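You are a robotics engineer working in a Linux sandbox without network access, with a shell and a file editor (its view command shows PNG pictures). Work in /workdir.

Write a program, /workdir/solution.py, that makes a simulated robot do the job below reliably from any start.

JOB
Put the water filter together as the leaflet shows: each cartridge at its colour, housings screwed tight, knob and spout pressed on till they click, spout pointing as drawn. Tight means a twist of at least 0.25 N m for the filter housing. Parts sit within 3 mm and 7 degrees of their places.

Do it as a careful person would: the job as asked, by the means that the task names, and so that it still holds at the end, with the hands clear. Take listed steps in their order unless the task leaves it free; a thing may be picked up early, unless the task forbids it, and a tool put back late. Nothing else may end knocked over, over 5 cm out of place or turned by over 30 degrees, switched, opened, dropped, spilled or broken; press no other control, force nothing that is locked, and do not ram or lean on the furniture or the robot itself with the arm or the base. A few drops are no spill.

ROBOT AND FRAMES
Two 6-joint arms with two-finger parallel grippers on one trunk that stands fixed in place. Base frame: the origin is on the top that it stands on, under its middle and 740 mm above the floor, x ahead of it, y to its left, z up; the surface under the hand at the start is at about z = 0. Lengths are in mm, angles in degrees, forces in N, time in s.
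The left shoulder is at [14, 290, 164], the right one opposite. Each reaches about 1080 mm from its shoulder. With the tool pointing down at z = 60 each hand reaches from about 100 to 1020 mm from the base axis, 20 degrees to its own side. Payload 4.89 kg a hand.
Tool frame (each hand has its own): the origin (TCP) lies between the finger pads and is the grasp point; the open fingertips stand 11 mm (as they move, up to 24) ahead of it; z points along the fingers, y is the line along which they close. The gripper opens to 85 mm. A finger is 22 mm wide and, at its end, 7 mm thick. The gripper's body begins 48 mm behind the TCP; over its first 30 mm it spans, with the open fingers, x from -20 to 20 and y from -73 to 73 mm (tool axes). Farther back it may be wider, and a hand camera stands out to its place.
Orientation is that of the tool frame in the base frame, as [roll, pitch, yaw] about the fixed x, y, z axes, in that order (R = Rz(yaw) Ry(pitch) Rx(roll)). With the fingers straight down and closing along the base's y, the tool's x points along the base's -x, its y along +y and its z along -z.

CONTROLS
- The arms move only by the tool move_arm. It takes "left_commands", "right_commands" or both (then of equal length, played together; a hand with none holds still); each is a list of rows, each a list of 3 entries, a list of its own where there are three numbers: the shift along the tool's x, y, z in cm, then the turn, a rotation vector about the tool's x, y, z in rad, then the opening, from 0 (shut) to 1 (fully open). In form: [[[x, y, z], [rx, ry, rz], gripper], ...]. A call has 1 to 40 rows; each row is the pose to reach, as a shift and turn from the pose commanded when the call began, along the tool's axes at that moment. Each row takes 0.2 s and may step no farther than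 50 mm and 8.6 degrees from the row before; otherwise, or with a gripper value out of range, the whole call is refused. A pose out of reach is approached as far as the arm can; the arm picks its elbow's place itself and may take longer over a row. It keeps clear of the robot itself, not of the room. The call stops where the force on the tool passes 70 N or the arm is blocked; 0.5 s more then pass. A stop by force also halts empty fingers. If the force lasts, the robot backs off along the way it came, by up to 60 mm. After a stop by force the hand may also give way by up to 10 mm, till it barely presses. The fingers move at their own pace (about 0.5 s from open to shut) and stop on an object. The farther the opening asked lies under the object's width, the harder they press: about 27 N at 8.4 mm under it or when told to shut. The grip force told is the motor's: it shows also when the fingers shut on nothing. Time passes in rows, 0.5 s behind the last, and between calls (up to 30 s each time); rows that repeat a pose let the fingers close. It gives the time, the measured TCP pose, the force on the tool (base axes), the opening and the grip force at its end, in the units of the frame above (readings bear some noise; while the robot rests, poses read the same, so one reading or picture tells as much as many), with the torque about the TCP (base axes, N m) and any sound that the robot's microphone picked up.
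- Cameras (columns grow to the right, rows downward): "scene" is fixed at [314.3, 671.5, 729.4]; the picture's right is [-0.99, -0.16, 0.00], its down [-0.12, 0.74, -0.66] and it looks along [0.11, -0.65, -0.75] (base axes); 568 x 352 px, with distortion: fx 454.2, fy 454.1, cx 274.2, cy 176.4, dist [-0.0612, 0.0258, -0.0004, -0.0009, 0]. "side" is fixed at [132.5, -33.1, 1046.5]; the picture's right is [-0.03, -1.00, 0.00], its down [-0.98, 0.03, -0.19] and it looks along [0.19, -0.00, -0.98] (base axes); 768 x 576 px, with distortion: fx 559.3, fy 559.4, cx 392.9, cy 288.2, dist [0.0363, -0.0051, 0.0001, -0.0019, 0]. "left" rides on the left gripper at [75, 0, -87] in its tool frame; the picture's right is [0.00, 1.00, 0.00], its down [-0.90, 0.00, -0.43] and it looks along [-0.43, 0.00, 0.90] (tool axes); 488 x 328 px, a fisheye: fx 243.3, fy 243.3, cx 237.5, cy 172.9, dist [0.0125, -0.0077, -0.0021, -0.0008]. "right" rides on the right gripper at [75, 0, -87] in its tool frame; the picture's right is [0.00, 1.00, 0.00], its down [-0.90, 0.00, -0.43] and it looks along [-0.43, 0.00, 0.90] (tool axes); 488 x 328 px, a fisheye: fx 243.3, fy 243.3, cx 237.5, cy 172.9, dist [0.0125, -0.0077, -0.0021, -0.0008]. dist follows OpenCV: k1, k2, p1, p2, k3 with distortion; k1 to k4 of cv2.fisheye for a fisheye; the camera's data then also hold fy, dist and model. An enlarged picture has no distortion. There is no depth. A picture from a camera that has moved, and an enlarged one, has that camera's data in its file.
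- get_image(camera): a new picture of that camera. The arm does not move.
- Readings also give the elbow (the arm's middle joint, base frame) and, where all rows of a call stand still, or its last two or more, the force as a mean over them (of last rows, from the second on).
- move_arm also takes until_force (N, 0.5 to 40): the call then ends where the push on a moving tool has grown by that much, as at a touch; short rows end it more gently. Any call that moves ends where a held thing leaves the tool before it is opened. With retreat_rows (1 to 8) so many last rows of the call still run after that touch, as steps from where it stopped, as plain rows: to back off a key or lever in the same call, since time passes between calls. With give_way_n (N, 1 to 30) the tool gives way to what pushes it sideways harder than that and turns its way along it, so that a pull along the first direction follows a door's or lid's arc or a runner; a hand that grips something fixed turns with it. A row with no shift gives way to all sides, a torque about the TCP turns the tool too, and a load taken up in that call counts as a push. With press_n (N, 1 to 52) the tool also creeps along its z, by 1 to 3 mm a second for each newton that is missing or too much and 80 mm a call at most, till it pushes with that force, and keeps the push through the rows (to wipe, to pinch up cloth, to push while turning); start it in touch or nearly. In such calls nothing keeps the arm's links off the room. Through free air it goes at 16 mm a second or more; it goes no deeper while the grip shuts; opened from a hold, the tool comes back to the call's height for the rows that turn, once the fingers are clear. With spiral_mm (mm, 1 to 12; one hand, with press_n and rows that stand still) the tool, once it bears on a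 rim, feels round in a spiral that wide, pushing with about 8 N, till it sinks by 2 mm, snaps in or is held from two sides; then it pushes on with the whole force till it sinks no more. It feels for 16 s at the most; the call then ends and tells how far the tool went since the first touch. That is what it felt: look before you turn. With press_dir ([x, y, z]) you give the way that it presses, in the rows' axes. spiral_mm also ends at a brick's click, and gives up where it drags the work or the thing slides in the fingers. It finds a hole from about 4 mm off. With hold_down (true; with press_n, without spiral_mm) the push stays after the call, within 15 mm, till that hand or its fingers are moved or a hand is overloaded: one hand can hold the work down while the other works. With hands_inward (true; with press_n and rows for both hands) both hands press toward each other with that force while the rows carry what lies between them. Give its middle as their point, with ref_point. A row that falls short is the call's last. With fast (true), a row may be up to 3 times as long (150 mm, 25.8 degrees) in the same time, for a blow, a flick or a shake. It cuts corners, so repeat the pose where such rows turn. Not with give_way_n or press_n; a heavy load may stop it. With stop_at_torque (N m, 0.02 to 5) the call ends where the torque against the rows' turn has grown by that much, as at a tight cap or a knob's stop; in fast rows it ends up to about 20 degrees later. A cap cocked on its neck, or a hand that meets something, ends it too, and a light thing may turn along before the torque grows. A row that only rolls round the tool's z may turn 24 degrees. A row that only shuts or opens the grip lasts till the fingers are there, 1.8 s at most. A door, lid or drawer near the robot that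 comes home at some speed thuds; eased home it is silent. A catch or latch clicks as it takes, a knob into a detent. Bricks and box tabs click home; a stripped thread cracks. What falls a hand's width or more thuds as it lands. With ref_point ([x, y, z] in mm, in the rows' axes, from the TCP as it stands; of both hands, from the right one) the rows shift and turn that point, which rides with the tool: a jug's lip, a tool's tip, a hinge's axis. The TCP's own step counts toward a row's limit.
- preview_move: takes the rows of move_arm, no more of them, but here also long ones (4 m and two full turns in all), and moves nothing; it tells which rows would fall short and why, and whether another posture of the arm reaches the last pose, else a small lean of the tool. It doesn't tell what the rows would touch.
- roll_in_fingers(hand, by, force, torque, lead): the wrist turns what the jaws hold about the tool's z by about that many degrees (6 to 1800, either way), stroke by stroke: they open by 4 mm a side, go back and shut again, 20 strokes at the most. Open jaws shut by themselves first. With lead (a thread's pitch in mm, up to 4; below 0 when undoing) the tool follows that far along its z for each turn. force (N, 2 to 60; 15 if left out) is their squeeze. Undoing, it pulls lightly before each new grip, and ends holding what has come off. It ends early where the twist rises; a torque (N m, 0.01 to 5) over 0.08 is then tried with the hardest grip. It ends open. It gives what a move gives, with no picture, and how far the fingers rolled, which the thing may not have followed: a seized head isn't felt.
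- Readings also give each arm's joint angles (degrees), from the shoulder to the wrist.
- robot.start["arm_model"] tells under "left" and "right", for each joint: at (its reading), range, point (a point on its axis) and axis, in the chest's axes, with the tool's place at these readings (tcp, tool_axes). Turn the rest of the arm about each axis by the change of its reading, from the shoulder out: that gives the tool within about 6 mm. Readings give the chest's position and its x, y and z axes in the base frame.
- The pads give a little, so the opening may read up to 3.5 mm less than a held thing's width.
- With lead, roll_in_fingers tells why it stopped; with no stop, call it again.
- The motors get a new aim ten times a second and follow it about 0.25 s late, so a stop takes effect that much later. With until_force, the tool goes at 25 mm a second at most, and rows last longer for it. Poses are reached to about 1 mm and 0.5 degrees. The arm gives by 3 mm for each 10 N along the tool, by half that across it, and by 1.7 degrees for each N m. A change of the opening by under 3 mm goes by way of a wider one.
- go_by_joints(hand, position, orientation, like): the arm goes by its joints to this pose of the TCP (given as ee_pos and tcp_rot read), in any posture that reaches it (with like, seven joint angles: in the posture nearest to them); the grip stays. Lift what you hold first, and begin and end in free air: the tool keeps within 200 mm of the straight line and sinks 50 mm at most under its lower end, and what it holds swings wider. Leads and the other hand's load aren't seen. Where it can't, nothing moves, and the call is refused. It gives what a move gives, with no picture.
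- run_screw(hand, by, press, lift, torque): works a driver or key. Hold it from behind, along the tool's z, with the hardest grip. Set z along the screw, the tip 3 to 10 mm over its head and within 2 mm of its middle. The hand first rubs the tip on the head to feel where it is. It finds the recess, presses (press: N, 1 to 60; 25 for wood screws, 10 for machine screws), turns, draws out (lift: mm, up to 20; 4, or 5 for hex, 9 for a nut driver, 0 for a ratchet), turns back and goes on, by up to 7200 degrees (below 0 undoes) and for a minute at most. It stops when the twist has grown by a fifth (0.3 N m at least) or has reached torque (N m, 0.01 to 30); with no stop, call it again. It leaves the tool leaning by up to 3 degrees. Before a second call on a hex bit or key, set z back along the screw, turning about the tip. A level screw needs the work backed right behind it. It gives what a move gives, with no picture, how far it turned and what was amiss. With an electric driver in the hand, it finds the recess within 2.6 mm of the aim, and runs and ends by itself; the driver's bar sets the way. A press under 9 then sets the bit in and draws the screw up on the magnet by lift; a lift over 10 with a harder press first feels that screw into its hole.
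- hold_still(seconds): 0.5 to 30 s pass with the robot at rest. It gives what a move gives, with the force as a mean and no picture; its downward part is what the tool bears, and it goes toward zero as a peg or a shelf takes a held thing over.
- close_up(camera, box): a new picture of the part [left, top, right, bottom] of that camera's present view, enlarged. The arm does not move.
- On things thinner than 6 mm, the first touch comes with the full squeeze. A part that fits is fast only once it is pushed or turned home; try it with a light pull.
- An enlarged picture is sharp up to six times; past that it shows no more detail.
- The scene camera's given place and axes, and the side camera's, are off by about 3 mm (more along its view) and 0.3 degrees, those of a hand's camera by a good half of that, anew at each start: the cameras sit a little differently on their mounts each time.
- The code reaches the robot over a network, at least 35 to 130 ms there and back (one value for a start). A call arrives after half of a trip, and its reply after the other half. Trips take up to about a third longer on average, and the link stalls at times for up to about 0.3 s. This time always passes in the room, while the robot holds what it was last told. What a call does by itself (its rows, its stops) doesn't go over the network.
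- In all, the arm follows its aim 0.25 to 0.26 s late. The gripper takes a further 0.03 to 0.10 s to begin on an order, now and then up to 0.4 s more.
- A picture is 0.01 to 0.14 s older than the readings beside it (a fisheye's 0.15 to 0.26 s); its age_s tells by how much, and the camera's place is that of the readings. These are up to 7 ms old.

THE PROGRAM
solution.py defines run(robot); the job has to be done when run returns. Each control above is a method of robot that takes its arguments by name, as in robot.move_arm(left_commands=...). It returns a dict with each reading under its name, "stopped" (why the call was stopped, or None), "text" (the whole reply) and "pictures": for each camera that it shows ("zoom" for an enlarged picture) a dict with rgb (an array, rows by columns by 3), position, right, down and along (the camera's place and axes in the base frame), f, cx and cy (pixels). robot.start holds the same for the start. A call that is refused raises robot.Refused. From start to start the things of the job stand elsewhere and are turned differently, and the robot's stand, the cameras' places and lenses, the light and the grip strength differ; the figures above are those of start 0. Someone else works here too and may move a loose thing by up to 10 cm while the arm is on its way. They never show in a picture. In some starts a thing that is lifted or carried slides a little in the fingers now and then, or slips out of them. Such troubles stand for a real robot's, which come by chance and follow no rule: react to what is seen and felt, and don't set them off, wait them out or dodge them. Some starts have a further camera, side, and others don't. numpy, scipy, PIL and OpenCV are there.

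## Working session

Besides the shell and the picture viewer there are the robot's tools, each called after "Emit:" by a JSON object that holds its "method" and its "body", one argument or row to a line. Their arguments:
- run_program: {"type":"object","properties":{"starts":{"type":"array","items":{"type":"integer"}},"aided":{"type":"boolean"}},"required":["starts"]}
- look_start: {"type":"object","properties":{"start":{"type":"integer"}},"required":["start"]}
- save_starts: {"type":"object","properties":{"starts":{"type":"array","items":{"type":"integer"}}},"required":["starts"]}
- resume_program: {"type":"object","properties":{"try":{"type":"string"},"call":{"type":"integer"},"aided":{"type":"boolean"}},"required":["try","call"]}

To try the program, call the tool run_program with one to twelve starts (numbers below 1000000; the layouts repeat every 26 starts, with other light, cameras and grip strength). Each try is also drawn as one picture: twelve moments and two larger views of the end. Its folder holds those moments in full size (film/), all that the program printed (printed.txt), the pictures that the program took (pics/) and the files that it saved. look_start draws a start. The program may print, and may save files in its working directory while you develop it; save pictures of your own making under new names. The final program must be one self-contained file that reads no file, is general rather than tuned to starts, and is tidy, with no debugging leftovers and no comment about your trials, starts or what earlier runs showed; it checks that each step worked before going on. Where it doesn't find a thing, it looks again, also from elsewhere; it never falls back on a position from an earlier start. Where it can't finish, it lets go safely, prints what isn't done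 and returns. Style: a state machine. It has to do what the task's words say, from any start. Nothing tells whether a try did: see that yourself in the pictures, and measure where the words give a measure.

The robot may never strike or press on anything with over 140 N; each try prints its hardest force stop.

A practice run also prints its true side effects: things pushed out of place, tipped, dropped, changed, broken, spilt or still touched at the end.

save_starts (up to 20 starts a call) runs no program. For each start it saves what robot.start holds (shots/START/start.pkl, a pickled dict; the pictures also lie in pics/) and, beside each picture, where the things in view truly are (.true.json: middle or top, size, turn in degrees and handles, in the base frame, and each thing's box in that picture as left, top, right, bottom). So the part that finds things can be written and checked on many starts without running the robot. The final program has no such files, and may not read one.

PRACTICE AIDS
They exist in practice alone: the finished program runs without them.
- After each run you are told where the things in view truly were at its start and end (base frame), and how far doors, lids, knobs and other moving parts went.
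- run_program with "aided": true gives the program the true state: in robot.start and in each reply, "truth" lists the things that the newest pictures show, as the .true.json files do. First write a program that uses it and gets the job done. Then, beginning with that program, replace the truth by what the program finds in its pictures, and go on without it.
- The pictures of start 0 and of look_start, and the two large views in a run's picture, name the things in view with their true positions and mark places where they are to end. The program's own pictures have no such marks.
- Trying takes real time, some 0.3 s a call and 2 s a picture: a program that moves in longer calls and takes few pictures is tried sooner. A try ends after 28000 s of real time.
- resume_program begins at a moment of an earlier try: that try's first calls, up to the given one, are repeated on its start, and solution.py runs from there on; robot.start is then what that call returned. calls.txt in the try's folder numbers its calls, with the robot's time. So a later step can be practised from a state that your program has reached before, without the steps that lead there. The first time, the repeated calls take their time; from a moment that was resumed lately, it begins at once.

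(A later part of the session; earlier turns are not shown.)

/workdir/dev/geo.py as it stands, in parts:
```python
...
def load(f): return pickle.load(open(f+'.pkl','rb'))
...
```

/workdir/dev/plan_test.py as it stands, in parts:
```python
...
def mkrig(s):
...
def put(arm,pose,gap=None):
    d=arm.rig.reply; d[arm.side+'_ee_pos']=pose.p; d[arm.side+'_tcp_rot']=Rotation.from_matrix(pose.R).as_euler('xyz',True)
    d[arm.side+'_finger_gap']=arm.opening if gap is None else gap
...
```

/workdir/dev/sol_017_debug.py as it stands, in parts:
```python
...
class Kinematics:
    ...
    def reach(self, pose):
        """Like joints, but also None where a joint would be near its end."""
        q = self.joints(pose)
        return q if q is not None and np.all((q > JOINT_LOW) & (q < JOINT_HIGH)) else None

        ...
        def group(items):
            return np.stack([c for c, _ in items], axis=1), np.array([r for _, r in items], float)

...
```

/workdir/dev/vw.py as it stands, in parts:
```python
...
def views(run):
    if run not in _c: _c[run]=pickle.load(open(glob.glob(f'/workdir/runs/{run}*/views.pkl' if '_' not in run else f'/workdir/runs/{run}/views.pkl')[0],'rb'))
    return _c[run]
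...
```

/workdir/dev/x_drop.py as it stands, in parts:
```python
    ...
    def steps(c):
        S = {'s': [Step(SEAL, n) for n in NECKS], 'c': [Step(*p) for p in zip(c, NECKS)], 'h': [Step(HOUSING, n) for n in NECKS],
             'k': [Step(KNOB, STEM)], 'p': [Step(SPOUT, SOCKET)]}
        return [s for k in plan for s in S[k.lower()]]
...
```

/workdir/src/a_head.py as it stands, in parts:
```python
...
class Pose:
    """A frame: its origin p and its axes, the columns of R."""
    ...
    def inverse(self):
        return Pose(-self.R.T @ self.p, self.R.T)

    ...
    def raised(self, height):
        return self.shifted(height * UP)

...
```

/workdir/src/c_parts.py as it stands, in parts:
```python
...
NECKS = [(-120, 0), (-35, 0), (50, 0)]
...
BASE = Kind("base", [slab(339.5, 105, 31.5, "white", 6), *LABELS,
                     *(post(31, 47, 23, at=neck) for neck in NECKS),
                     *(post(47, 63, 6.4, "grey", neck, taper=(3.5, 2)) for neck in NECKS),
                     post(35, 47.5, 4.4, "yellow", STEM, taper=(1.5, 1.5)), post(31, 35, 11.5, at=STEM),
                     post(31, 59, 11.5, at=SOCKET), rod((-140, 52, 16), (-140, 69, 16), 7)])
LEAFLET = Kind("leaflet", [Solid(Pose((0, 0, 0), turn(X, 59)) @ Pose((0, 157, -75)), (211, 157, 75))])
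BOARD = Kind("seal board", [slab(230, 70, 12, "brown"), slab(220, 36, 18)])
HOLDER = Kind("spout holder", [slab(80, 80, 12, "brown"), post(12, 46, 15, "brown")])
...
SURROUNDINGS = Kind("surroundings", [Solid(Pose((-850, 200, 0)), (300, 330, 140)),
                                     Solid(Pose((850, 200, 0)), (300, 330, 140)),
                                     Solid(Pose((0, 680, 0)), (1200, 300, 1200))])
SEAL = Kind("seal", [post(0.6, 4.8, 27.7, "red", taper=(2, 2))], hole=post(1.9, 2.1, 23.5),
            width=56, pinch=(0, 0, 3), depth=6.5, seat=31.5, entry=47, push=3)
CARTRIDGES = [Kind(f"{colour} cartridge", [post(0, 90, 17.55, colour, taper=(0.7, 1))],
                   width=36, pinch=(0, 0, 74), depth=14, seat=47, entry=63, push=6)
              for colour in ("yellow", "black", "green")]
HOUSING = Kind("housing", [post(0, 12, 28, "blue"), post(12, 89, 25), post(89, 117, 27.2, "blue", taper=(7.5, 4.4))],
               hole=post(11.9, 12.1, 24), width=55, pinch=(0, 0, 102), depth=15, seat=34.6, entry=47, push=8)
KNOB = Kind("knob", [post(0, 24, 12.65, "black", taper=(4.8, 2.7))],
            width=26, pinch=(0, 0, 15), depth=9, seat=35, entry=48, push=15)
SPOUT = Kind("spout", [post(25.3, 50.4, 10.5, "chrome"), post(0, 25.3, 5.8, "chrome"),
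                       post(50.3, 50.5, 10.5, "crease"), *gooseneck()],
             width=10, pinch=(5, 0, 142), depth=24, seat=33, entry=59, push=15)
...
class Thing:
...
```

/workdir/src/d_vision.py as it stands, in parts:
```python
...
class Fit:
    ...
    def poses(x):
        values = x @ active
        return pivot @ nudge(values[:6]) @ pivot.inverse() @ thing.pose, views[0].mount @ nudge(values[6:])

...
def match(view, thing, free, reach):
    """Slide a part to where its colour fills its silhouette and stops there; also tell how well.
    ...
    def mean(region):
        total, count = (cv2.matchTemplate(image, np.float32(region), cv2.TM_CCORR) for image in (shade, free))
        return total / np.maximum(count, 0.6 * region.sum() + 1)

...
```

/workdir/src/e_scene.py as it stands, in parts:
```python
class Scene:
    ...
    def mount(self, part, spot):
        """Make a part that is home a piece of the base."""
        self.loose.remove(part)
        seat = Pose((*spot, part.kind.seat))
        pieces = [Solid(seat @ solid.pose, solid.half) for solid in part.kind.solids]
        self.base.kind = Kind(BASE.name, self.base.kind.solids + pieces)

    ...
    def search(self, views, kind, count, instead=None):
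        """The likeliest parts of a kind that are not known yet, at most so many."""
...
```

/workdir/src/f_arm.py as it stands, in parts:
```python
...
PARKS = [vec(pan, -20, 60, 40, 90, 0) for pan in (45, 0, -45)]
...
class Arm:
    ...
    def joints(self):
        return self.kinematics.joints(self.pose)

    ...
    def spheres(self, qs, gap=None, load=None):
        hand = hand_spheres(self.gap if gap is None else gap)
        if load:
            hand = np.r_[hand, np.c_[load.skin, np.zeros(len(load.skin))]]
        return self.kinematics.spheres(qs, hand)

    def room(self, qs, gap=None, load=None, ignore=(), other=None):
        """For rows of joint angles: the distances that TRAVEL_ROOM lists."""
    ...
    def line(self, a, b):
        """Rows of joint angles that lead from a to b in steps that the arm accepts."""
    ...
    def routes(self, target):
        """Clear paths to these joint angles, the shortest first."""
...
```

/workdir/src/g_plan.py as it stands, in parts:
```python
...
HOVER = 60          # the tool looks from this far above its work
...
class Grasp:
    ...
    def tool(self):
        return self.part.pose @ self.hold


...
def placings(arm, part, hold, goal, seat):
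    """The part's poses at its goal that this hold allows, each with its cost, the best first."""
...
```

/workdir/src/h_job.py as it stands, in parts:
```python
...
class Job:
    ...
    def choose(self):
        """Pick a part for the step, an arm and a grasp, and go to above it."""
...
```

```bash
cd /workdir && cat > dev/lg.py <<'EOF'
import sys,re
L=open(f'/workdir/runs/{sys.argv[1]}/log.txt').read().split('\n')
a=int(sys.argv[2]); b=int(sys.argv[3]); w=int(sys.argv[4]) if len(sys.argv)>4 else 200
n=0
for l in L:
    m=re.search(r'#(\d+)',l)
    if m: n=int(m.group(1))
    if a<=n<=b and not re.match(r'\s+#\d+ look',l):
        l=re.sub(r'head pan, tilt: \[[^]]*\]( \| )?','',l); l=re.sub(r' Mz \S+','',l); l=re.sub(r' real=\d+','',l); l=re.sub(r'\s+',' ',l)
        l=re.sub(r'(-?\d+)\.\d(?=[,\]])',r'\1',l) if l.startswith(' #') else l
        print(l[:w])
EOF
for s in 15 20 24; do grep -h -B3 "slipped out\|was blocked\|out of reach" runs/021_start$s/log.txt | grep -v "^--" | cut -c1-420; echo; done
```

```text
CHOOSE [7 yellow cartridge sb1] t=78 real=149 #59
INSPECT [7 yellow cartridge sb1] t=78 real=149 #59
   #61 r10  [110.1, -177.9, 621.0] [-179.8, 0.1, -135.1] F [0.4, -0.4, 0.3] Mz -0.01 gap 85.4 head pan, tilt: [14.8, 64.2]
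   #63 l19  [231.7, 505.2, 84.8] [-180.0, -20.0, 119.9] F [-0.5, -0.4, -0.3] Mz 0.0 gap 85.2 left hand out of reach, approached as far as the arm can: row 18 (row 18: the arm would meet the robot's body; short by 5.0 mm and 0.0 degrees) | head pan, tilt: [14.8, 64.2]
!!! inspect Setback the left arm did not get to its goal: out of reach
   #125 l4  [-46.6, 214.6, 79.4] [162.8, 28.8, 142.7] F [1.3, -0.1, 0.0] Mz -0.03 gap 35.6 head pan, tilt: [14.8, 64.2]
CARRY [7 yellow cartridge sb3.0] t=194 real=297 #125
   #127 l21  [-41.4, 215.6, 96.6] [138.4, 4.4, 96.0] F [-0.2, -0.4, -0.1] Mz 0.05 gap 29.5 head pan, tilt: [14.8, 64.2] | stopped in row 9 (left hand): the held thing left the tool; the commanded pose is now the measured one
!!! carry Setback the yellow cartridge slipped out of the fingers

   #211 l4  [311.3, 578.1, 132.6] [179.8, 0.1, 118.1] F [0.0, 0.3, -0.7] Mz 0.01 gap 35.3 
CARRY [8 yellow cartridge sb4.0] t=310 real=457 #211
   #213 l15  [387.1, 474.7, 200.6] [179.6, -0.4, 146.2] F [-0.2, 0.0, -0.6] Mz 0.02 gap 27.1 stopped in row 7 (left hand): the held thing left the tool; the commanded pose is now the measured one
!!! carry Setback the yellow cartridge slipped out of the fingers
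   #263 l10 {'until_force': 4} [283.1, 594.8, 26.2] [179.8, 30.1, 149.9] F [0.2, -0.3, -0.1] Mz 0.0 gap 54.1 
   #264 l1  [282.9, 594.8, 26.3] [179.8, 30.1, 149.9] F [-0.5, -1.1, 0.8] Mz 0.01 gap 35.3 
   #265 l4  [282.7, 594.2, 72.6] [-179.9, 30.1, 150.2] F [0.1, 0.3, -0.3] Mz 0.02 gap 27.2 stopped in row 4 (left hand): the held thing left the tool; the commanded pose is now the measured one
!!! grasp Setback the yellow cartridge slipped out of the fingers
   #404 l4  [317.2, 573.3, 128.8] [179.9, 44.9, -46.2] F [-0.4, 0.2, -0.1] Mz -0.01 gap 35.7 
CARRY [8 yellow cartridge sb9.0] t=590 real=828 #404
   #406 l19  [243.1, 542.5, 82.0] [153.9, -8.6, -38.2] F [-0.7, 0.3, 0.2] Mz 0.03 gap 27.3 stopped in row 13 (left hand): the held thing left the tool; the commanded pose is now the measured one
!!! carry Setback the yellow cartridge slipped out of the fingers

   #98 l4  [386.8, 532.1, 127.5] [-179.7, 45.0, -60.9] F [-0.9, 0.2, 0.1] Mz -0.02 gap 35.4 
CARRY [8 yellow cartridge sb1.5] t=151 real=240 #98
   #100 l22  [403.2, 527.6, 104.2] [136.6, -4.3, -139.4] F [-0.7, -0.4, -0.3] Mz 0.02 gap 27.0 stopped in row 14 (left hand): the held thing left the tool; the commanded pose is now the measured one
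!!! carry Setback the yellow cartridge slipped out of the fingers
   #130 l4  [339.6, 624.6, 75.2] [-179.9, -30.0, -123.3] F [1.3, 0.4, -0.9] Mz -0.04 gap 35.6 
CARRY [8 yellow cartridge sb2.5] t=196 real=296 #130
   #132 l17  [301.2, 583.3, 104.9] [147.0, 36.8, -87.5] F [0.4, 0.2, 0.2] Mz -0.02 gap 26.7 stopped in row 14 (left hand): the held thing left the tool; the commanded pose is now the measured one
!!! carry Setback the yellow cartridge slipped out of the fingers
   #149 look 36
     fit v36 yellow cartridge sup 0.94 ev 98 at [185.4 530.4  17.7] moved [ 0.  -0.1 -0.3] turned 0.3 err [ 0.1 -0.4 -0.4] tilt 90.2/90  (2)
   #151 l23  [243.5, 634.8, 139.4] [164.5, 5.5, -44.0] F [0.5, -0.4, -1.0] Mz 0.03 gap 85.5 the left upper arm leant on something, up to 7 N
   #152 l17  [244.8, 650.9, 157.4] [167.9, 12.3, -2.8] F [0.1, -0.5, -0.2] Mz -0.04 gap 85.5 the left upper arm leant on something, up to 82 N | hardest press of base, trunk or arm so far: 81 N | stops so far: 1 | stopped in row 8 (left hand): the arm was blocked (upper arm on something outside); the commanded pose is now the measured one
!!! inspect Setback the left arm did not get to its goal: stopped in row 8 (left hand): the arm was blocked (upper arm on something outside); the commanded pose is now the measured one
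     fit v43 yellow cartridge sup 0.88 ev 51 at [208.4 607.4   1.4] moved [-0.8  0.2  0. ] turned 0.0 err [-1.1 -0.5  1.4] tilt 0.7/0  (1)
GRASP [8 yellow cartridge sb5.0] t=289 real=413 #188
   #189 l1  [209.8, 607.4, 132.0] [-179.7, -0.5, 178.6] F [1.1, -0.4, 0.4] Mz 0.0 gap 54.5 hardest press of base, trunk or arm so far: 81 N | stops so far: 1
   #190 l10 {'until_force': 4} [209.1, 608.2, 106.0] [-179.8, -0.5, 178.6] F [0.3, -1.1, 0.0] Mz 0.02 gap 54.5 the left upper arm leant on something, up to 85 N | hardest press of base, trunk or arm so far: 85 N | stops so far: 2 | stopped in row 8 (left hand): the arm was blocked (upper arm on something outside); the commanded pose is now the measured one
     fit v46 yellow cartridge sup 0.83 ev 50 at [208.2 607.1   1.4] moved [-0.2 -0.3  0. ] turned 0.0 err [-1.3 -0.8  1.4] tilt 0.7/0  (1)
GRASP [8 yellow cartridge sb6.0] t=314 real=443 #206
   #207 l1  [208.8, 606.1, 129.8] [179.9, -0.6, -166.5] F [0.0, 0.1, 0.1] Mz -0.01 gap 54.5 hardest press of base, trunk or arm so far: 85 N | stops so far: 2
   #208 l10 {'until_force': 4} [208.6, 607.1, 94.9] [179.8, -0.5, -166.4] F [0.1, 0.2, 1.3] Mz 0.01 gap 54.5 the left upper arm leant on something, up to 83 N | hardest press of base, trunk or arm so far: 85 N | stops so far: 3 | stopped in row 10 (left hand): the arm was blocked (upper arm on something outside); the commanded pose is now the measured one
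     fit v49 yellow cartridge sup 0.89 ev 51 at [209.9 608.4   1.4] moved [1.7 1.3 0. ] turned 0.0 err [0.4 0.5 1.4] tilt 0.7/0  (1)
GRASP [8 yellow cartridge sb7.0] t=343 real=478 #225
   #226 l1  [210.3, 609.0, 133.7] [-179.8, 0.7, 13.6] F [0.1, -0.5, 0.4] Mz -0.01 gap 54.5 the left upper arm leant on something, up to 56 N | hardest press of base, trunk or arm so far: 85 N | stops so far: 3
   #227 l10 {'until_force': 4} [211.1, 608.1, 118.7] [-179.8, 0.5, 13.7] F [0.3, -0.3, 1.2] Mz -0.03 gap 54.5 the left upper arm leant on something, up to 82 N | hardest press of base, trunk or arm so far: 85 N | stops so far: 4 | stopped in row 5 (left hand): the arm was blocked (upper arm on something outside); the commanded pose is now the measured one
```

View /workdir/runs/021_start24/film.png

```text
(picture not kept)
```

```bash
cd /workdir/dev && export OMP_NUM_THREADS=1 && cat > t7.py <<'EOF'
from plan_test import *
J=mkrig(24); arm=J.rig.arms[0]
np.set_printoptions(precision=0,suppress=True)
for p,e in (([244.8,650.9,157.4],[167.9,12.3,-2.8]),([243.5, 634.8, 139.4],[164.5, 5.5, -44.0]),([209.1,608.2,106.0],[-179.8,-0.5,178.6]),([208.6,607.1,94.9],[179.8,-0.5,-166.4]),([211.1,608.1,118.7],[-179.8,0.5,13.7]),([209.8,607.4,132.0],[-179.8,-0.5,178.6])):
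    P=Pose(p,Rotation.from_euler('xyz',e,True).as_matrix()); q=arm.kinematics.joints(P); s=arm.spheres(q)
    print(q,'upper',s['upper arm'][0][0][[0,10,11,14]].ravel(),'sh',s['shoulder'][0][0][-1])
EOF
python3 t7.py; ls /workdir/runs/021_start24/ /workdir/runs/021_start24/film | head -30
```

```text
[-71. -16. 129.  99.  98. 109.] upper [191. 375. 164. 154. 268. 573.  49. 304. 573. 162. 265. 573.] sh [209. 369. 164.]
[-68. -18. 134. 104. 101.  70.] upper [188. 368. 164. 140. 249. 569.  37. 291. 569. 148. 246. 569.] sh [206. 361. 164.]
[-85. -38. 150. 113.  90. -86.] upper [197. 408. 164. 175. 149. 500.  64. 159. 500. 184. 148. 500.] sh [217. 406. 164.]
[-85. -37. 152. 115.  91. -71.] upper [197. 408. 164. 175. 153. 504.  65. 163. 504. 184. 153. 504.] sh [217. 406. 164.]
[-84. -39. 149. 110.  91. 109.] upper [197. 406. 164. 171. 142. 495.  61. 153. 495. 180. 141. 495.] sh [217. 404. 164.]
[-85. -40. 147. 107.  90. -86.] upper [197. 407. 164. 172. 135. 489.  62. 145. 489. 181. 134. 489.] sh [217. 405. 164.]
/workdir/runs/021_start24/:
calls.txt
film
film.png
log.txt
pics
printed.txt
solution.py
views.pkl

/workdir/runs/021_start24/film:
00_0s.png
01_32s.png
02_58s.png
03_83s.png
04_110s.png
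05_140s.png
06_178s.png
07_223s.png
08_283s.png
09_353s.png
10_438s.png
11_521s.png
```

```bash
cd /workdir/dev && export OMP_NUM_THREADS=1 && cat > t8.py <<'EOF'
from vw import *
E=views(sys.argv[1]); last={}
for i,e in enumerate(E):
    for t in e['truth']:
        if any(k in t['name'] for k in sys.argv[2:]):
            c=(tuple(t['centre']),t['tilt'])
            if c!=last.get(t['name']): print(i,e['call'],e['state'],t['name'],c)
            last[t['name']]=c
EOF
python3 t8.py 021_start24 mineral sediment; cd ..; grep -h "leant" runs/0*/log.txt | cut -c1-150 | head -20; grep -l "leant" runs/0*/log.txt
```

```text
0 5 survey sediment cartridge ((404.0, 465.0, 45.0), 0)
0 5 survey mineral cartridge ((209.0, 428.0, 45.0), 0)
15 54 survey sediment cartridge ((450.0, 397.0, 18.0), 90)
22 88 inspect sediment cartridge ((384.0, 540.0, 45.0), 0)
26 106 survey sediment cartridge ((320.0, 598.0, 18.0), 90)
33 138 survey sediment cartridge ((198.0, 574.0, 18.0), 90)
37 158 survey mineral cartridge ((208.0, 436.0, 45.0), 0)
39 168 aim mineral cartridge ((207.0, 464.0, 45.0), 0)
40 182 inspect sediment cartridge ((210.0, 608.0, 45.0), 0)
43 187 aim mineral cartridge ((206.0, 469.0, 45.0), 0)
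44 195 survey mineral cartridge ((206.0, 470.0, 45.0), 0)
49 224 aim mineral cartridge ((206.0, 470.0, 45.0), 1)
50 233 survey mineral cartridge ((206.0, 470.0, 45.0), 0)
53 251 align sediment cartridge ((354.0, 299.0, 125.0), 1)
54 253 align sediment cartridge ((357.0, 300.0, 125.0), 0)
55 258 check sediment cartridge ((356.0, 300.0, 92.0), 0)
   #143 r24 {'until_force': 3} [155.6, -129.8, 41.1] [179.1, -60.6, 139.5] F [0.0, -0.2, -0.7] Mz -0.01 gap 53.8 the right wrist leant on something, u
   #144 r1  [155.7, -129.8, 41.1] [179.1, -60.6, 139.5] F [-0.2, 1.0, -0.1] Mz -0.01 gap 71.9 the right wrist leant on something, up to 8 N | hardest 
   #145 r5  [155.3, -129.9, 101.4] [179.2, -60.6, 139.4] F [0.2, 0.0, -0.7] Mz 0.0 gap 71.9 the right wrist leant on something, up to 5 N | hardest pr
   #151 l23  [243.5, 634.8, 139.4] [164.5, 5.5, -44.0] F [0.5, -0.4, -1.0] Mz 0.03 gap 85.5 the left upper arm leant on something, up to 7 N
   #152 l17  [244.8, 650.9, 157.4] [167.9, 12.3, -2.8] F [0.1, -0.5, -0.2] Mz -0.04 gap 85.5 the left upper arm leant on something, up to 82 N | harde
   #154 l5  [245.0, 650.7, 216.9] [168.0, 12.3, -3.0] F [0.0, -0.2, -0.8] Mz -0.05 gap 85.5 the left upper arm leant on something, up to 67 N | hardes
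   #156 l23  [402.6, 283.6, 411.9] [176.9, -14.5, -164.2] F [-0.4, -1.0, 0.1] Mz 0.0 gap 85.5 the left upper arm leant on something, up to 5 N | harde
   #190 l10 {'until_force': 4} [209.1, 608.2, 106.0] [-179.8, -0.5, 178.6] F [0.3, -1.1, 0.0] Mz 0.02 gap 54.5 the left upper arm leant on something, 
   #192 l5  [209.6, 608.3, 164.8] [-179.8, -0.5, 178.6] F [0.1, 0.7, -0.2] Mz 0.01 gap 54.5 the left upper arm leant on something, up to 72 N | hardes
   #208 l10 {'until_force': 4} [208.6, 607.1, 94.9] [179.8, -0.5, -166.4] F [0.1, 0.2, 1.3] Mz 0.01 gap 54.5 the left upper arm leant on something, up
   #210 l5  [208.2, 607.5, 154.3] [179.9, -0.5, -166.5] F [1.1, -0.1, 0.5] Mz -0.01 gap 54.5 the left upper arm leant on something, up to 67 N | harde
   #223 l12  [207.7, 606.6, 145.1] [-179.9, 1.0, 13.8] F [0.4, 0.7, 1.1] Mz 0.02 gap 54.5 the left upper arm leant on something, up to 5 N | hardest p
   #226 l1  [210.3, 609.0, 133.7] [-179.8, 0.7, 13.6] F [0.1, -0.5, 0.4] Mz -0.01 gap 54.5 the left upper arm leant on something, up to 56 N | hardest
   #227 l10 {'until_force': 4} [211.1, 608.1, 118.7] [-179.8, 0.5, 13.7] F [0.3, -0.3, 1.2] Mz -0.03 gap 54.5 the left upper arm leant on something, u
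   #229 l5  [211.8, 608.6, 178.3] [-179.8, 0.6, 13.7] F [0.7, 0.6, -0.3] Mz -0.02 gap 54.5 the left upper arm leant on something, up to 72 N | hardest
runs/020_start18/log.txt
runs/021_start24/log.txt
```

View /workdir/runs/021_start24/film/08_283s.png

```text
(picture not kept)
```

```bash
cd /workdir && grep -n "DROP" runs/021_start24/log.txt runs/021_start19/log.txt runs/021_start21/log.txt runs/021_start26/log.txt| cut -c1-120; python3 dev/lg.py 021_start24 280 312 220 | tail -32; echo; python3 dev/lg.py 021_start19 50 175 200 | grep -v "^ #.. [lr]1[0-9] \[" | head -70
```

```text
runs/021_start24/log.txt:48:DROP yellow cartridge at [412.2 462.3  47.6] row 0 of 8
runs/021_start24/log.txt:321:DROP black cartridge at [408.7 391.5  49. ] row 0 of 11
runs/021_start19/log.txt:48:DROP knob at [117.4 138.   49. ] row 0 of 7
runs/021_start21/log.txt:49:DROP yellow cartridge at [241.4 453.8  52. ] row 0 of 6
runs/021_start21/log.txt:116:DROP black cartridge at [420.3 411.9  51.4] row 0 of 10
runs/021_start21/log.txt:239:DROP green cartridge at [398.6 213.4 113.8] row 3 of 11
runs/021_start26/log.txt:48:DROP yellow cartridge at [344.6 338.4  48.1] row 0 of 9
runs/021_start26/log.txt:149:DROP black cartridge at [451.1  96.1 111.9] row 3 of 6
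 grasp left UPRIGHT slant 15 cost 129 [491.1 336.6 26.8]
AIM [9 black cartridge sb1] t=446 #293
 fit v63 black cartridge sup 0.75 ev 64 at [425.1 375.1 18. ] moved [0. 0.2 0. ] turned 0.1 err [-0. 0.4 0. ] tilt 90.0/90 (1)
GRASP [9 black cartridge sb1] t=446 #295
 #296 l1 [491, 337, 75] [-180, -15, 149] F [-0, 0, -0] gap 53.9 hardest press of base, trunk or arm so far: 85 N | stops so far: 4
 #297 l10 {'until_force': 4} [490, 337, 26] [-180, -14, 149] F [0, 0, -0] gap 53.9 hardest press of base, trunk or arm so far: 85 N | stops so far: 4
 #298 l1 [490, 337, 26] [-180, -14, 149] F [0, 1, -0] gap 35.2 hardest press of base, trunk or arm so far: 85 N | stops so far: 4
 #299 l4 [489, 337, 74] [-180, -14, 149] F [0, -1, -0] gap 35.2 hardest press of base, trunk or arm so far: 85 N | stops so far: 4
CARRY [9 black cartridge sb1] t=453 #299
!!! carry Setback there is no way to take the black cartridge along
RECOVER [9 black cartridge sb2] t=453 #299
 #301 l5 [491, 336, 134] [-180, -14, 149] F [0, -0, -1] gap 35.2 hardest press of base, trunk or arm so far: 85 N | stops so far: 4
CARRY [9 black cartridge sb2] t=456 #301
!!! carry Setback there is no way to take the black cartridge along
RECOVER [9 black cartridge sb3] t=456 #301
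 #303 l5 [489, 335, 195] [-180, -14, 149] F [0, -0, -0] gap 35.2 hardest press of base, trunk or arm so far: 85 N | stops so far: 4
SURVEY [9 black cartridge sb3] t=459 #303
 #305 l17 [114, 179, 622] [-179, 0, 135] F [-0, -0, -0] gap 35.2 hardest press of base, trunk or arm so far: 85 N | stops so far: 4
 #307 r10 [386, -140, 431] [-179, -15, 179] F [0, 0, 0] gap 85.2 hardest press of base, trunk or arm so far: 85 N | stops so far: 4
 scene base [355. 181. 0.]; leaflet [513. 240. 0.]; seal boar [214. 270. 0.]; spout hol [517. -87. 0.]; green car [206. 471. 0.]
CARRY [9 black cartridge sb3] t=466 #308
 #310 r10 [111, -178, 622] [-179, 0, -134] F [0, 0, -0] gap 85.2 hardest press of base, trunk or arm so far: 85 N | stops so far: 4
!!! carry Setback there is no way to take the black cartridge along
RECOVER [9 black cartridge sb4] t=471 #310
CARRY [9 black cartridge sb4] t=471 #310
!!! carry Setback there is no way to take the black cartridge along
RECOVER [9 black cartridge sb5] t=471 #310
CARRY [9 black cartridge sb5] t=471 #310
!!! carry Setback there is no way to take the black cartridge along
RECOVER [9 black cartridge sb6] t=471 #310
SURVEY [9 black cartridge sb6] t=471 #310
 #312 r10 [385, -137, 431] [179, -15, -179] F [-0, 0, -0] gap 85.2 hardest press of base, trunk or arm so far: 85 N | stops so far: 4

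 #51 l5 [123, 136, 138] [178, -11, -179] F [1, -0, -0] gap 34.6 
SURVEY [9 knob sb1] t=74 #51
 scene base [354. 80. 0.]; leaflet [459. 53. 0.]; seal boar [237. 58. 0.]; spout hol [ 444. -258. 0.]; spout [ 443. -260. 20.]; knob [ 35. 166. 0.]
CHOOSE [9 knob sb1] t=83 #59
INSPECT [9 knob sb1] t=83 #59
 #62 preview left hand would fall short: row 21 (row 21: the arm would meet the robot's body; short by 5.0 mm and 1.0 degrees; no clear posture reaches the last pose from here; it does with the tool t
 #63 preview left hand would fall short: row 23 (row 23: the arm would meet the robot's body; short by 8.0 mm and 0.0 degrees; no clear posture reaches the last pose from here; it does with the tool t
 #64 preview left hand would fall short: row 23 (row 23: the arm would meet the robot's body; short by 6.0 mm and 1.0 degrees; no clear posture reaches the last pose from here; it does with the tool t
 fit v18 knob sup 0.70 ev 58 at [ 34. 156.3 5.5] moved [ 0.8 1.3 -7.5] turned 10.9 err [ 1.5 1.2 -5.3] tilt 79.5/86 (2)
 fit v20 knob sup 0.06 ev -7 at [ 41.1 178.1 9.9] moved [-1.9 -0. 0. ] turned 0.0 err [-0.4 1.2 -5.3] tilt 100.5/86 (1)
 hole v20 0.110
 parts [ 37. 167. 8.] tilt 101 axis -112
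CHOOSE [9 knob sb1] t=102 #72
 #75 preview right hand would fall short: row 17, 18 (row 17: the arm would meet the other arm; short by 29.0 mm and 2.0 degrees; another posture of the arm reaches the last pose)
 #76 preview right hand would fall short: row 18, 19 (row 18: the arm would meet the other arm; short by 24.0 mm and 2.0 degrees; another posture of the arm reaches the last pose)
 #77 preview right hand would fall short: row 20, 21 (row 20: the arm would meet the other arm; short by 26.0 mm and 2.0 degrees; another posture of the arm reaches the last pose)
 grasp right ON_SIDE slant 20 cost 107 [ 40.6 175.8 26.7]
AIM [9 knob sb1] t=117 #79
 fit v21 knob sup 0.72 ev 25 at [ 41.5 177.2 9.9] moved [ 0.5 -0.9 0. ] turned 0.6 err [-0.1 0.3 -5.3] tilt 100.5/86 (1)
GRASP [9 knob sb1] t=117 #81
 #82 r1 [40, 175, 74] [178, -19, -112] F [0, -0, -0] gap 44.2 
 #83 r10 {'until_force': 4} [41, 173, 25] [178, -19, -112] F [0, 0, 0] gap 44.2 
 #84 r1 [40, 174, 26] [178, -19, -112] F [0, -1, 2] gap 23.6 
 #85 r4 [41, 174, 73] [178, -19, -112] F [-0, 0, -0] gap 23.6 
CARRY [9 knob sb1] t=123 #85
SET_DOWN [9 knob sb1] t=127 #87
 #88 r30 {'until_force': 3} [34, 193, 26] [-180, -29, 149] F [0, -0, 0] gap 23.6 stopped in row 29 (right hand): touch
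 #89 r1 [34, 193, 26] [-180, -29, 149] F [0, 0, -0] gap 44.1 
 #90 r5 [34, 192, 86] [179, -29, 149] F [0, -0, 0] gap 44.1 
CHOOSE [9 knob sb1.5] t=136 #90
INSPECT [9 knob sb1.5] t=136 #90
 #92 r6 [36, 178, 70] [-179, -20, 120] F [-0, -0, 0] gap 84.9 
 fit v23 knob sup 0.76 ev 58 at [ 21.5 191.8 11.4] moved [ 0.6 0.7 -1.6] turned 5.7 err [ 0.4 1.2 -0.5] tilt 84.5/90 (2)
 #96 r20 [110, -181, 621] [180, 0, -135] F [-0, -1, 0] gap 84.9 
 fit v25 knob sup 0.42 ev 39 at [ 22.6 194.2 11.4] moved [1.1 2.4 0. ] turned 0.0 err [ 1.4 3.6 -0.5] tilt 84.5/90 (1)
 hole v25 0.033
 parts [ 28. 205. 13.] tilt 96 axis -119
CHOOSE [9 knob sb1.5] t=149 #100
 #102 l5 [15, 193, 89] [-162, 34, -111] F [0, 0, 0] gap 44.4 
 grasp left UPRIGHT slant 38 cost 165 [ 17.2 193.5 28.9]
AIM [9 knob sb1.5] t=152 #102
 fit v26 knob sup 0.94 ev 36 at [ 32.3 211.5 13.7] moved [-2. -3.5 0. ] turned 0.3 err [-0.5 0.1 -0.5] tilt 95.5/90 (1)
GRASP [9 knob sb1.5] t=152 #104
 #105 l1 [14, 190, 77] [-163, 34, -110] F [0, 0, 0] gap 44.4 
 #106 l10 {'until_force': 4} [14, 189, 29] [-163, 34, -110] F [-0, -0, 1] gap 44.4 stopped in row 10 (left hand): touch
!!! grasp Setback the fingers met something on their way to the knob
RECOVER [9 knob sb2.5] t=156 #106
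 #108 l5 [14, 190, 90] [-163, 34, -110] F [-1, -0, -0] gap 44.4 
SURVEY [9 knob sb2.5] t=158 #108
!!! survey Setback the left arm finds no way to its resting place
RECOVER [9 knob sb3.5] t=158 #108
 #110 l6 [13, 191, 149] [-163, 34, -110] F [-0, 0, -0] gap 44.4 
SURVEY [9 knob sb3.5] t=169 #110
 #112 l30 [384, 241, 429] [-179, -14, 179] F [0, -0, 0] gap 44.4 
 #115 l11 [109, 179, 620] [179, 0, 135] F [0, -0, -0] gap 44.4 
 #117 r10 [385, -140, 431] [-179, -15, 179] F [-0, -0, 0] gap 84.9 
 scene base [355. 80. 0.]; leaflet [462. 50. 0.]; seal boar [236. 59. 0.]; spout hol [ 442. -257. 0.]; spout [ 443. -260. 20.]; knob LYING [ 32. 212. 14.]
CHOOSE [9 knob sb3.5] t=183 #118
 #120 r10 [110, -180, 619] [-179, -0, -135] F [-0, -0, 0] gap 84.9 
 #121 preview right hand would fall short: row 16, 17, 18 (row 16: the arm would meet the other arm; short by 4.0 mm and 0.0 degrees; no clear posture reaches the last pose from here; it does with the
 #122 preview right hand would fall short: row 19, 20, 21 (row 19: the arm would meet the other arm; short by 7.0 mm and 0.0 degrees; no clear posture reaches the last pose from here; it does with the
 #123 preview right hand would fall short: row 17, 18 (row 17: the arm would meet the other arm; short by 37.0 mm and 2.0 degrees; no clear posture reaches the last pose from here; it does with the to
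 #125 l15 [27, 201, 89] [-179, -5, 60] F [-0, -0, 0] gap 44.4 
 grasp left ON_SIDE slant 6 cost 33 [ 27.5 202.3 27.8]
AIM [9 knob sb3.5] t=203 #125
 fit v29 knob sup 0.73 ev 28 at [ 31.7 211.4 13.7] moved [-0.6 -0.1 0. ] turned 0.3 err [-1. -0.1 -0.5] tilt 95.5/90 (1)
GRASP [9 knob sb3.5] t=203 #127
 #128 l1 [27, 201, 76] [-179, -5, 60] F [0, 1, 0] gap 44.4 
 #129 l10 {'until_force': 4} [26, 202, 28] [-179, -5, 61] F [-0, -0, -0] gap 44.4 
 #130 l1 [26, 202, 28] [-179, -5, 61] F [-0, 1, 0] gap 25.6 
```

```bash
cd /workdir/dev && export OMP_NUM_THREADS=1 && python3 t8.py 021_start21 mineral | tail -8; python3 t8.py 021_start26 carbon | head -8; python3 t8.py 021_start25 knob | head -5; cd ..; python3 dev/lg.py 021_start21 200 300 190 | grep "fit\|!!!\|grasp\|parts\|hole" | head -30;  python3 dev/lg.py 021_start26 120 215 190 | grep "fit\|!!!\|grasp\|parts\|hole" | head -30; python3 dev/lg.py 021_start25 55 100 190 | grep "fit\|!!!\|grasp\|parts\|hole\|touch" | head -12
```

```text
0 5 survey mineral cartridge ((369.0, 311.0, 45.0), 0)
42 192 survey mineral cartridge ((436.0, 206.0, 47.0), 31)
67 313 align mineral cartridge ((290.0, 31.0, 128.0), 31)
68 316 align mineral cartridge ((308.0, 31.0, 126.0), 8)
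69 318 align mineral cartridge ((304.0, 31.0, 125.0), 1)
70 323 check mineral cartridge ((306.0, 30.0, 92.0), 0)
0 5 survey carbon cartridge ((513.0, 152.0, 45.0), 0)
29 129 survey carbon cartridge ((517.0, 106.0, 18.0), 90)
53 230 inspect carbon cartridge ((435.0, 349.0, 45.0), 0)
57 248 inspect carbon cartridge ((437.0, 391.0, 18.0), 90)
62 269 inspect carbon cartridge ((435.0, 389.0, 45.0), 0)
66 287 inspect carbon cartridge ((437.0, 387.0, 18.0), 90)
71 308 inspect carbon cartridge ((435.0, 390.0, 45.0), 0)
75 326 inspect carbon cartridge ((431.0, 397.0, 17.0), 90)
0 5 survey filter tap knob ((127.0, 0.0, 12.0), 0)
15 55 survey filter tap knob ((150.0, -9.0, 12.0), 0)
 fit v45 green cartridge sup 0.42 ev 18 at [488.4 192. 41.9] moved [ 0.1 1.9 23.9] turned 19.2 err [ 11. -4.5 -19.8] tilt 109.1/31 (2)
!!! inspect Setback no camera gets a close view of the green cartridge
!!! choose Setback no hand can reach the green cartridge
!!! inspect Setback no camera gets a close view of the green cartridge
 grasp right UPRIGHT slant 37 cost 189 [412.6 213.7 30.5]
 fit v52 green cartridge sup 0.48 ev 20 at [494.8 193.7 41.9] moved [6.4 1.7 0. ] turned 2.2 err [ 17. -4.4 -19.8] tilt 109.1/31 (1)
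!!! choose Setback no hand can reach the green cartridge
!!! inspect Setback no camera gets a close view of the green cartridge
!!! choose Setback no hand can reach the green cartridge
!!! inspect Setback no camera gets a close view of the green cartridge
!!! choose Setback no hand can reach the green cartridge
!!! carry Setback dropped on purpose
 fit v32 black cartridge sup 0.29 ev 47 at [467.6 106.3 18. ] moved [-11. -0.7 0. ] turned 0.1 err [-4.4 0.4 0. ] tilt 90.0/90 (2)
!!! inspect Setback no camera gets a close view of the black cartridge
 grasp right UPRIGHT slant 15 cost 169 [546.4 106.5 35.9]
 fit v37 black cartridge sup 0.23 ev 50 at [480.7 106.6 18.6] moved [-3.1 0. 0.6] turned 0.7 err [8.7 0.8 0.6] tilt 90.0/90 (2)
!!! inspect Setback the black cartridge is not where it seemed to be
 fit v41 black cartridge sup 0.25 ev 44 at [474.8 107.8 24.7] moved [-1.8 1.3 6.7] turned 1.2 err [2.8 1.8 5.7] tilt 91.2/90 (2)
 fit v43 black cartridge sup 0.20 ev 11 at [473.9 104.2 24.7] moved [-0.9 -3.7 0. ] turned 0.0 err [ 1.9 -1.9 5.7] tilt 91.2/90 (1)
 hole v43 0.371
 parts [519. 104. 24.] tilt 91 axis -0
 grasp right ON_SIDE slant 32 cost 119 [483.8 101.3 35. ]
 fit v44 black cartridge sup 0.00 ev 0 at [473.9 104.2 24.7] moved [0. 0. 0.] turned 0.0 err [ 1.9 -1.9 5.7] tilt 91.2/90 (1)
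!!! aim Setback the black cartridge is not where it was seen
 fit v49 black cartridge sup 0.58 ev 57 at [462.7 106.5 16.9] moved [-0.1 -0. -1.1] turned 0.4 err [-9.3 0.5 -0.9] tilt 89.7/90 (2)
!!! inspect Setback no camera gets a close view of the black cartridge
 fit v18 knob sup 0.53 ev 36 at [152. -7.4 4. ] moved [0.5 0.6 4. ] turned 4.5 err [1.2 1.1 4. ] tilt 4.5/0 (2)
 fit v19 knob sup 0.40 ev 31 at [150.7 -8.3 27.9] moved [0.3 0.1 0. ] turned 0.0 err [1.5 1.2 4. ] tilt 175.5/0 (1)
 hole v19 0.113
 parts [151. -8. 16.] tilt 176 axis 36
 grasp right ON_SIDE slant 41 cost 116 [159.9 -3.3 30.4]
 fit v20 knob sup 0.65 ev 18 at [151.2 -9.3 27.9] moved [ 0.5 -0.9 0. ] turned 0.0 err [2. 0.3 4. ] tilt 175.5/0 (1)
 #71 r10 {'until_force': 4} [159, -3, 72] [179, -40, -150] F [0, 1, 1] gap 44.5 stopped in row 3 (right hand): touch
!!! grasp Setback the fingers met something on their way to the knob
 grasp right ON_SIDE slant 41 cost 115 [158.8 -2. 30.4]
 fit v23 knob sup 0.73 ev 21 at [151.6 -8.8 27.9] moved [0.4 0.4 0. ] turned 0.0 err [2.3 0.7 4. ] tilt 175.5/0 (1)
 #89 r10 {'until_force': 4} [159, 0, 64] [-178, -40, -136] F [0, 1, 1] gap 44.5 stopped in row 5 (right hand): touch
!!! grasp Setback the fingers met something on their way to the knob
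```

```bash
cd /workdir/dev && export OMP_NUM_THREADS=1 && python3 vw.py 4 400 021_start21:44 021_start21:45 021_start26:31 021_start26:32 021_start26:43 021_start26:44 021_start25:17 021_start25:18 021_start19:18 021_start19:26 021_start16:+40 021_start16:+42
```

```text
(no output)
```

View /tmp/m.png

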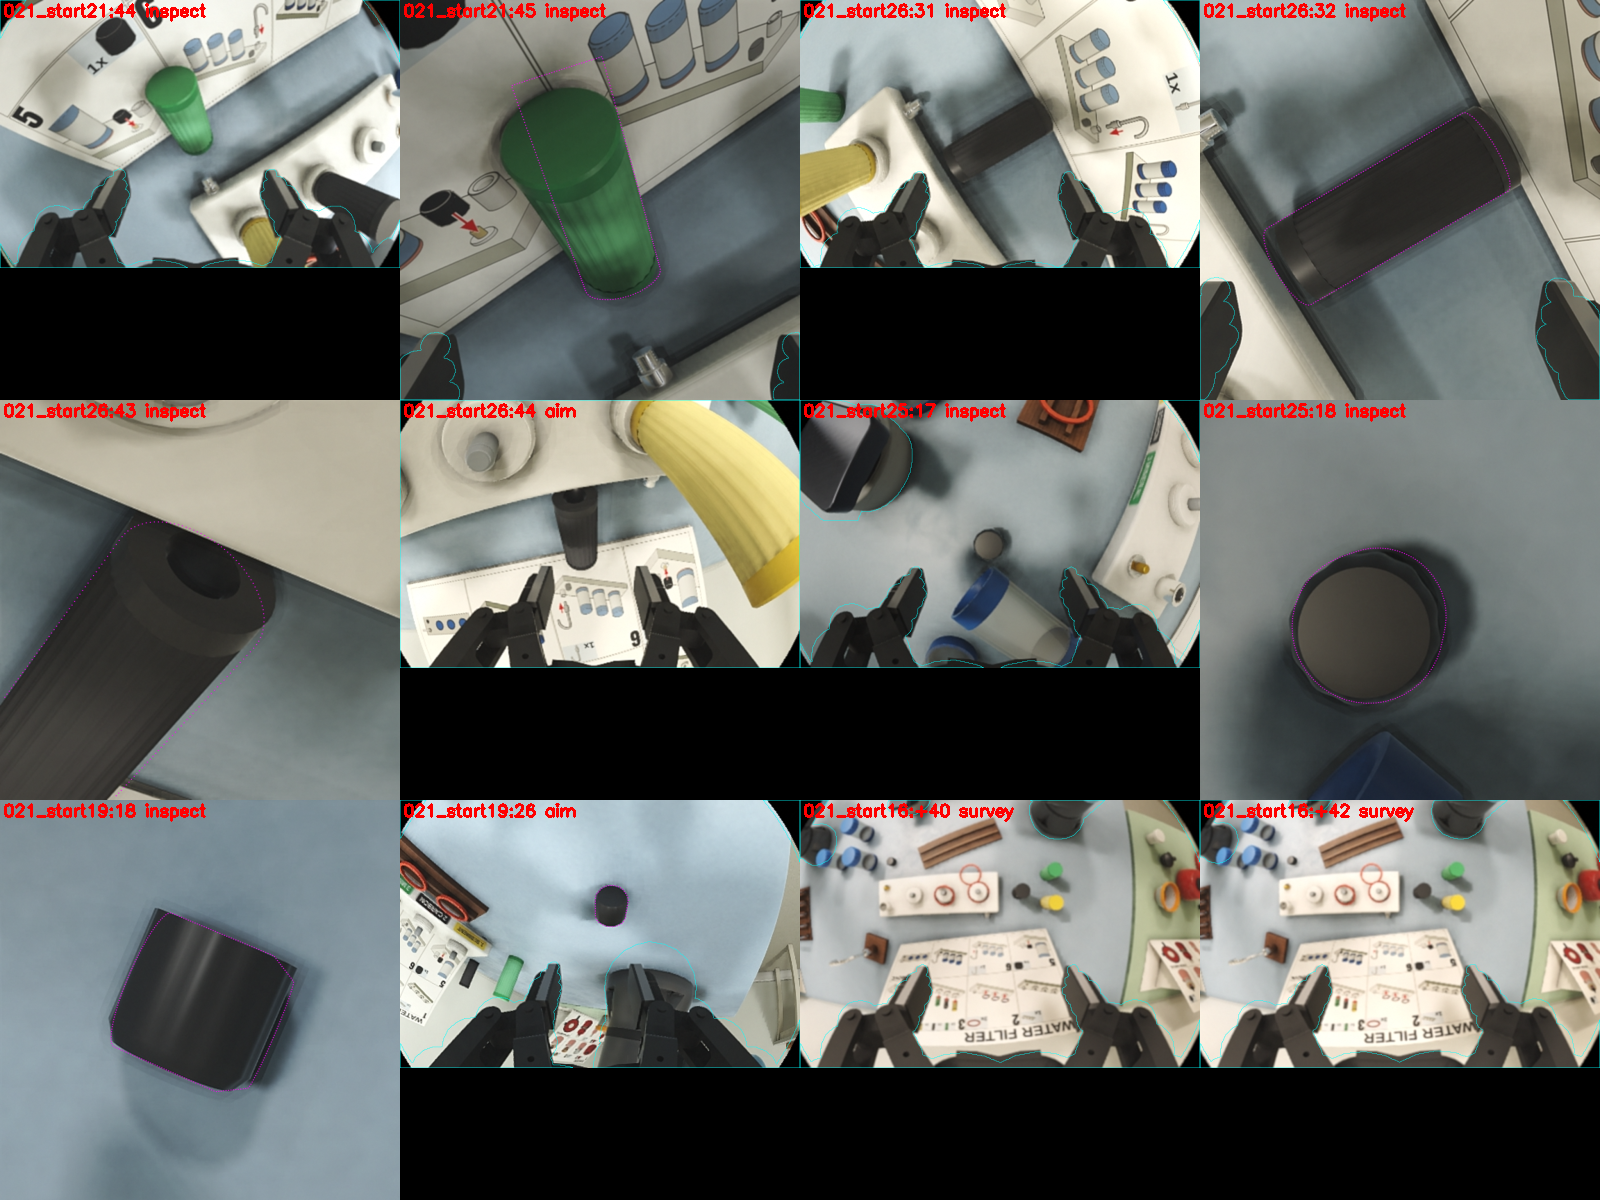

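```bash
cd /workdir/dev && export OMP_NUM_THREADS=1 && cat > t7.py <<'EOF'
from plan_test import *
import pickle
np.set_printoptions(precision=0,suppress=True,linewidth=200)
E=pickle.load(open('/workdir/runs/021_start26/views.pkl','rb')); print('blind share',E[44]['view']['blind'].mean())
E=pickle.load(open('/workdir/runs/021_start24/views.pkl','rb')); e=E[63]
K={k.name:k for k in [BASE,LEAFLET,BOARD,HOLDER,SEAL,*CARTRIDGES,HOUSING,KNOB,SPOUT,SURROUNDINGS]}
J=mkrig(24); S=J.scene; S.loose=[Thing(K[t[0]],Pose(t[1],t[2])) for t in e['things'] if K[t[0]].width]
p=Thing(CARTRIDGES[0],Pose()); S.loose.append(p); S.mount(p,NECKS[0]); J.steps=J.steps[4:]
for arm in J.rig.arms: put(arm,arm.kinematics.poses(PARKS)[0]); arm.aim=arm.pose
J.rig.n=0; J.choose(); g=J.grip; arm=g.arm; print(arm.side,g.goal,g.cost,g.tool.p,arm.joints)
S.loose.remove(g.part); arm.load=Thing(g.part.kind,g.hold.inverse()); put(arm,g.tool.raised(48),36); arm.opening=36
for c,pose in placings(arm,g.part,g.hold,g.goal,J.seat)[:8]:
    t=(pose@g.hold).raised(HOVER); q=arm.kinematics.reach(t); path=arm.line(arm.joints,q)
    print('%.0f'%c,pose.p,q,'routes',len(list(islice(arm.routes(q),1))),'end room',arm.room([q],36,arm.load)[0],'direct',arm.room(path,36,arm.load).min(axis=0))
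EOF
python3 t7.py
```

```text
blind share 1.0
left Goal.UPRIGHT 129.01901801178485 [491. 337.  27.] [ -2.  10. 118. 115.  98. -32.]
88 [385. 460.   0.] [  5.  19. 116.  70. 143. 159.] routes 1 end room [ 39. 229. 180. 349.] direct [ 11. 199. 180. 349.]
90 [385. 500.   0.] [ -1.  17. 119.  75. 147. 155.] routes 1 end room [ 36. 229. 180. 360.] direct [ 11. 198. 180. 351.]
91 [345. 500.   0.] [ -1.  13. 125.  77. 147. 155.] routes 1 end room [ 36. 189. 180. 351.] direct [ -9. 172. 180. 351.]
92 [385. 540.   0.] [ -6.  16. 122.  81. 152. 150.] routes 1 end room [ 30. 231. 181. 371.] direct [ 20. 201. 180. 351.]
93 [385. 420.   0.] [ -73.   -5.  144.   70.   45. -165.] routes 1 end room [ 51.  44. 294. 425.] direct [ 18.  44. 181. 358.]
93 [385. 540.   0.] [ -95.  -10.  148.   74.   37. -159.] routes 1 end room [ 25.  46. 294. 417.] direct [ 20.  46. 182. 360.]
93 [345. 540.   0.] [ -6.  11. 128.  83. 152. 149.] routes 1 end room [ 31. 192. 181. 360.] direct [  7. 177. 180. 351.]
95 [385. 420.   0.] [ -56.   11.  125.   65.   57. -170.] routes 1 end room [ 37. 125. 270. 496.] direct [ 15. 125. 181. 357.]
```

```bash
cd /workdir/dev && export OMP_NUM_THREADS=1 && cat >> t7.py <<'EOF'
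print('real'); print([ (t[0],t[1]) for t in e['things']])
for t in e['things']:
    if t[0]=='leaflet': S.leaflet=Thing(LEAFLET,Pose(t[1],t[2]))
    if t[0]=='surroundings': S.bounds=Thing(SURROUNDINGS,Pose(t[1],t[2]))
f=e['fits'][-1]; part=Thing(K[f[0]],Pose(f[1],f[2])); print(part.pose.p,part.pose.axis*100)
T=Pose((490,337,26),Rotation.from_euler('xyz',(-180,-14.5,149),True).as_matrix())
arm.load=Thing(part.kind,T.inverse()@part.pose); hold=arm.load.pose.inverse(); put(arm,T.raised(48),35.2); print(hold.p,g.hold.p,arm.joints)
for c,pose in placings(arm,part,hold,g.goal,J.seat)[:8]:
    t=(pose@hold).raised(HOVER); q=arm.kinematics.reach(t); path=arm.line(arm.joints,q)
    print('%.0f'%c,pose.p,q,'routes',len(list(islice(arm.routes(q),1))),'end room',arm.room([q],36,arm.load)[0],'direct',arm.room(path,36,arm.load).min(axis=0))
EOF
python3 t7.py | tail -12
```

```text
88 [385. 460.   0.] [  5.  19. 116.  70. 143. 159.] routes 1 end room [ 39. 229. 180. 349.] direct [ 11. 199. 180. 349.]
90 [385. 500.   0.] [ -1.  17. 119.  75. 147. 155.] routes 1 end room [ 36. 229. 180. 360.] direct [ 11. 198. 180. 351.]
91 [345. 500.   0.] [ -1.  13. 125.  77. 147. 155.] routes 1 end room [ 36. 189. 180. 351.] direct [ -9. 172. 180. 351.]
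92 [385. 540.   0.] [ -6.  16. 122.  81. 152. 150.] routes 1 end room [ 30. 231. 181. 371.] direct [ 20. 201. 180. 351.]
93 [385. 420.   0.] [ -73.   -5.  144.   70.   45. -165.] routes 1 end room [ 51.  44. 294. 425.] direct [ 18.  44. 181. 358.]
93 [385. 540.   0.] [ -95.  -10.  148.   74.   37. -159.] routes 1 end room [ 25.  46. 294. 417.] direct [ 20.  46. 182. 360.]
93 [345. 540.   0.] [ -6.  11. 128.  83. 152. 149.] routes 1 end room [ 31. 192. 181. 360.] direct [  7. 177. 180. 351.]
95 [385. 420.   0.] [ -56.   11.  125.   65.   57. -170.] routes 1 end room [ 37. 125. 270. 496.] direct [ 15. 125. 181. 357.]
real
[('surroundings', array([354., 182.,   0.])), ('base', array([354., 179.,   0.])), ('leaflet', array([513., 240.,   0.])), ('seal board', array([213., 270.,   0.])), ('spout holder', array([518., -86.,   0.])), ('green cartridge', array([206., 471.,   0.])), ('black cartridge', array([425., 375.,  18.]))]
[425. 375.  18.] [ 86. -50.  -0.]
[-8. -0. 75.] [-9.  0. 76.] [ -2.  11. 119. 118.  98. -33.]
```

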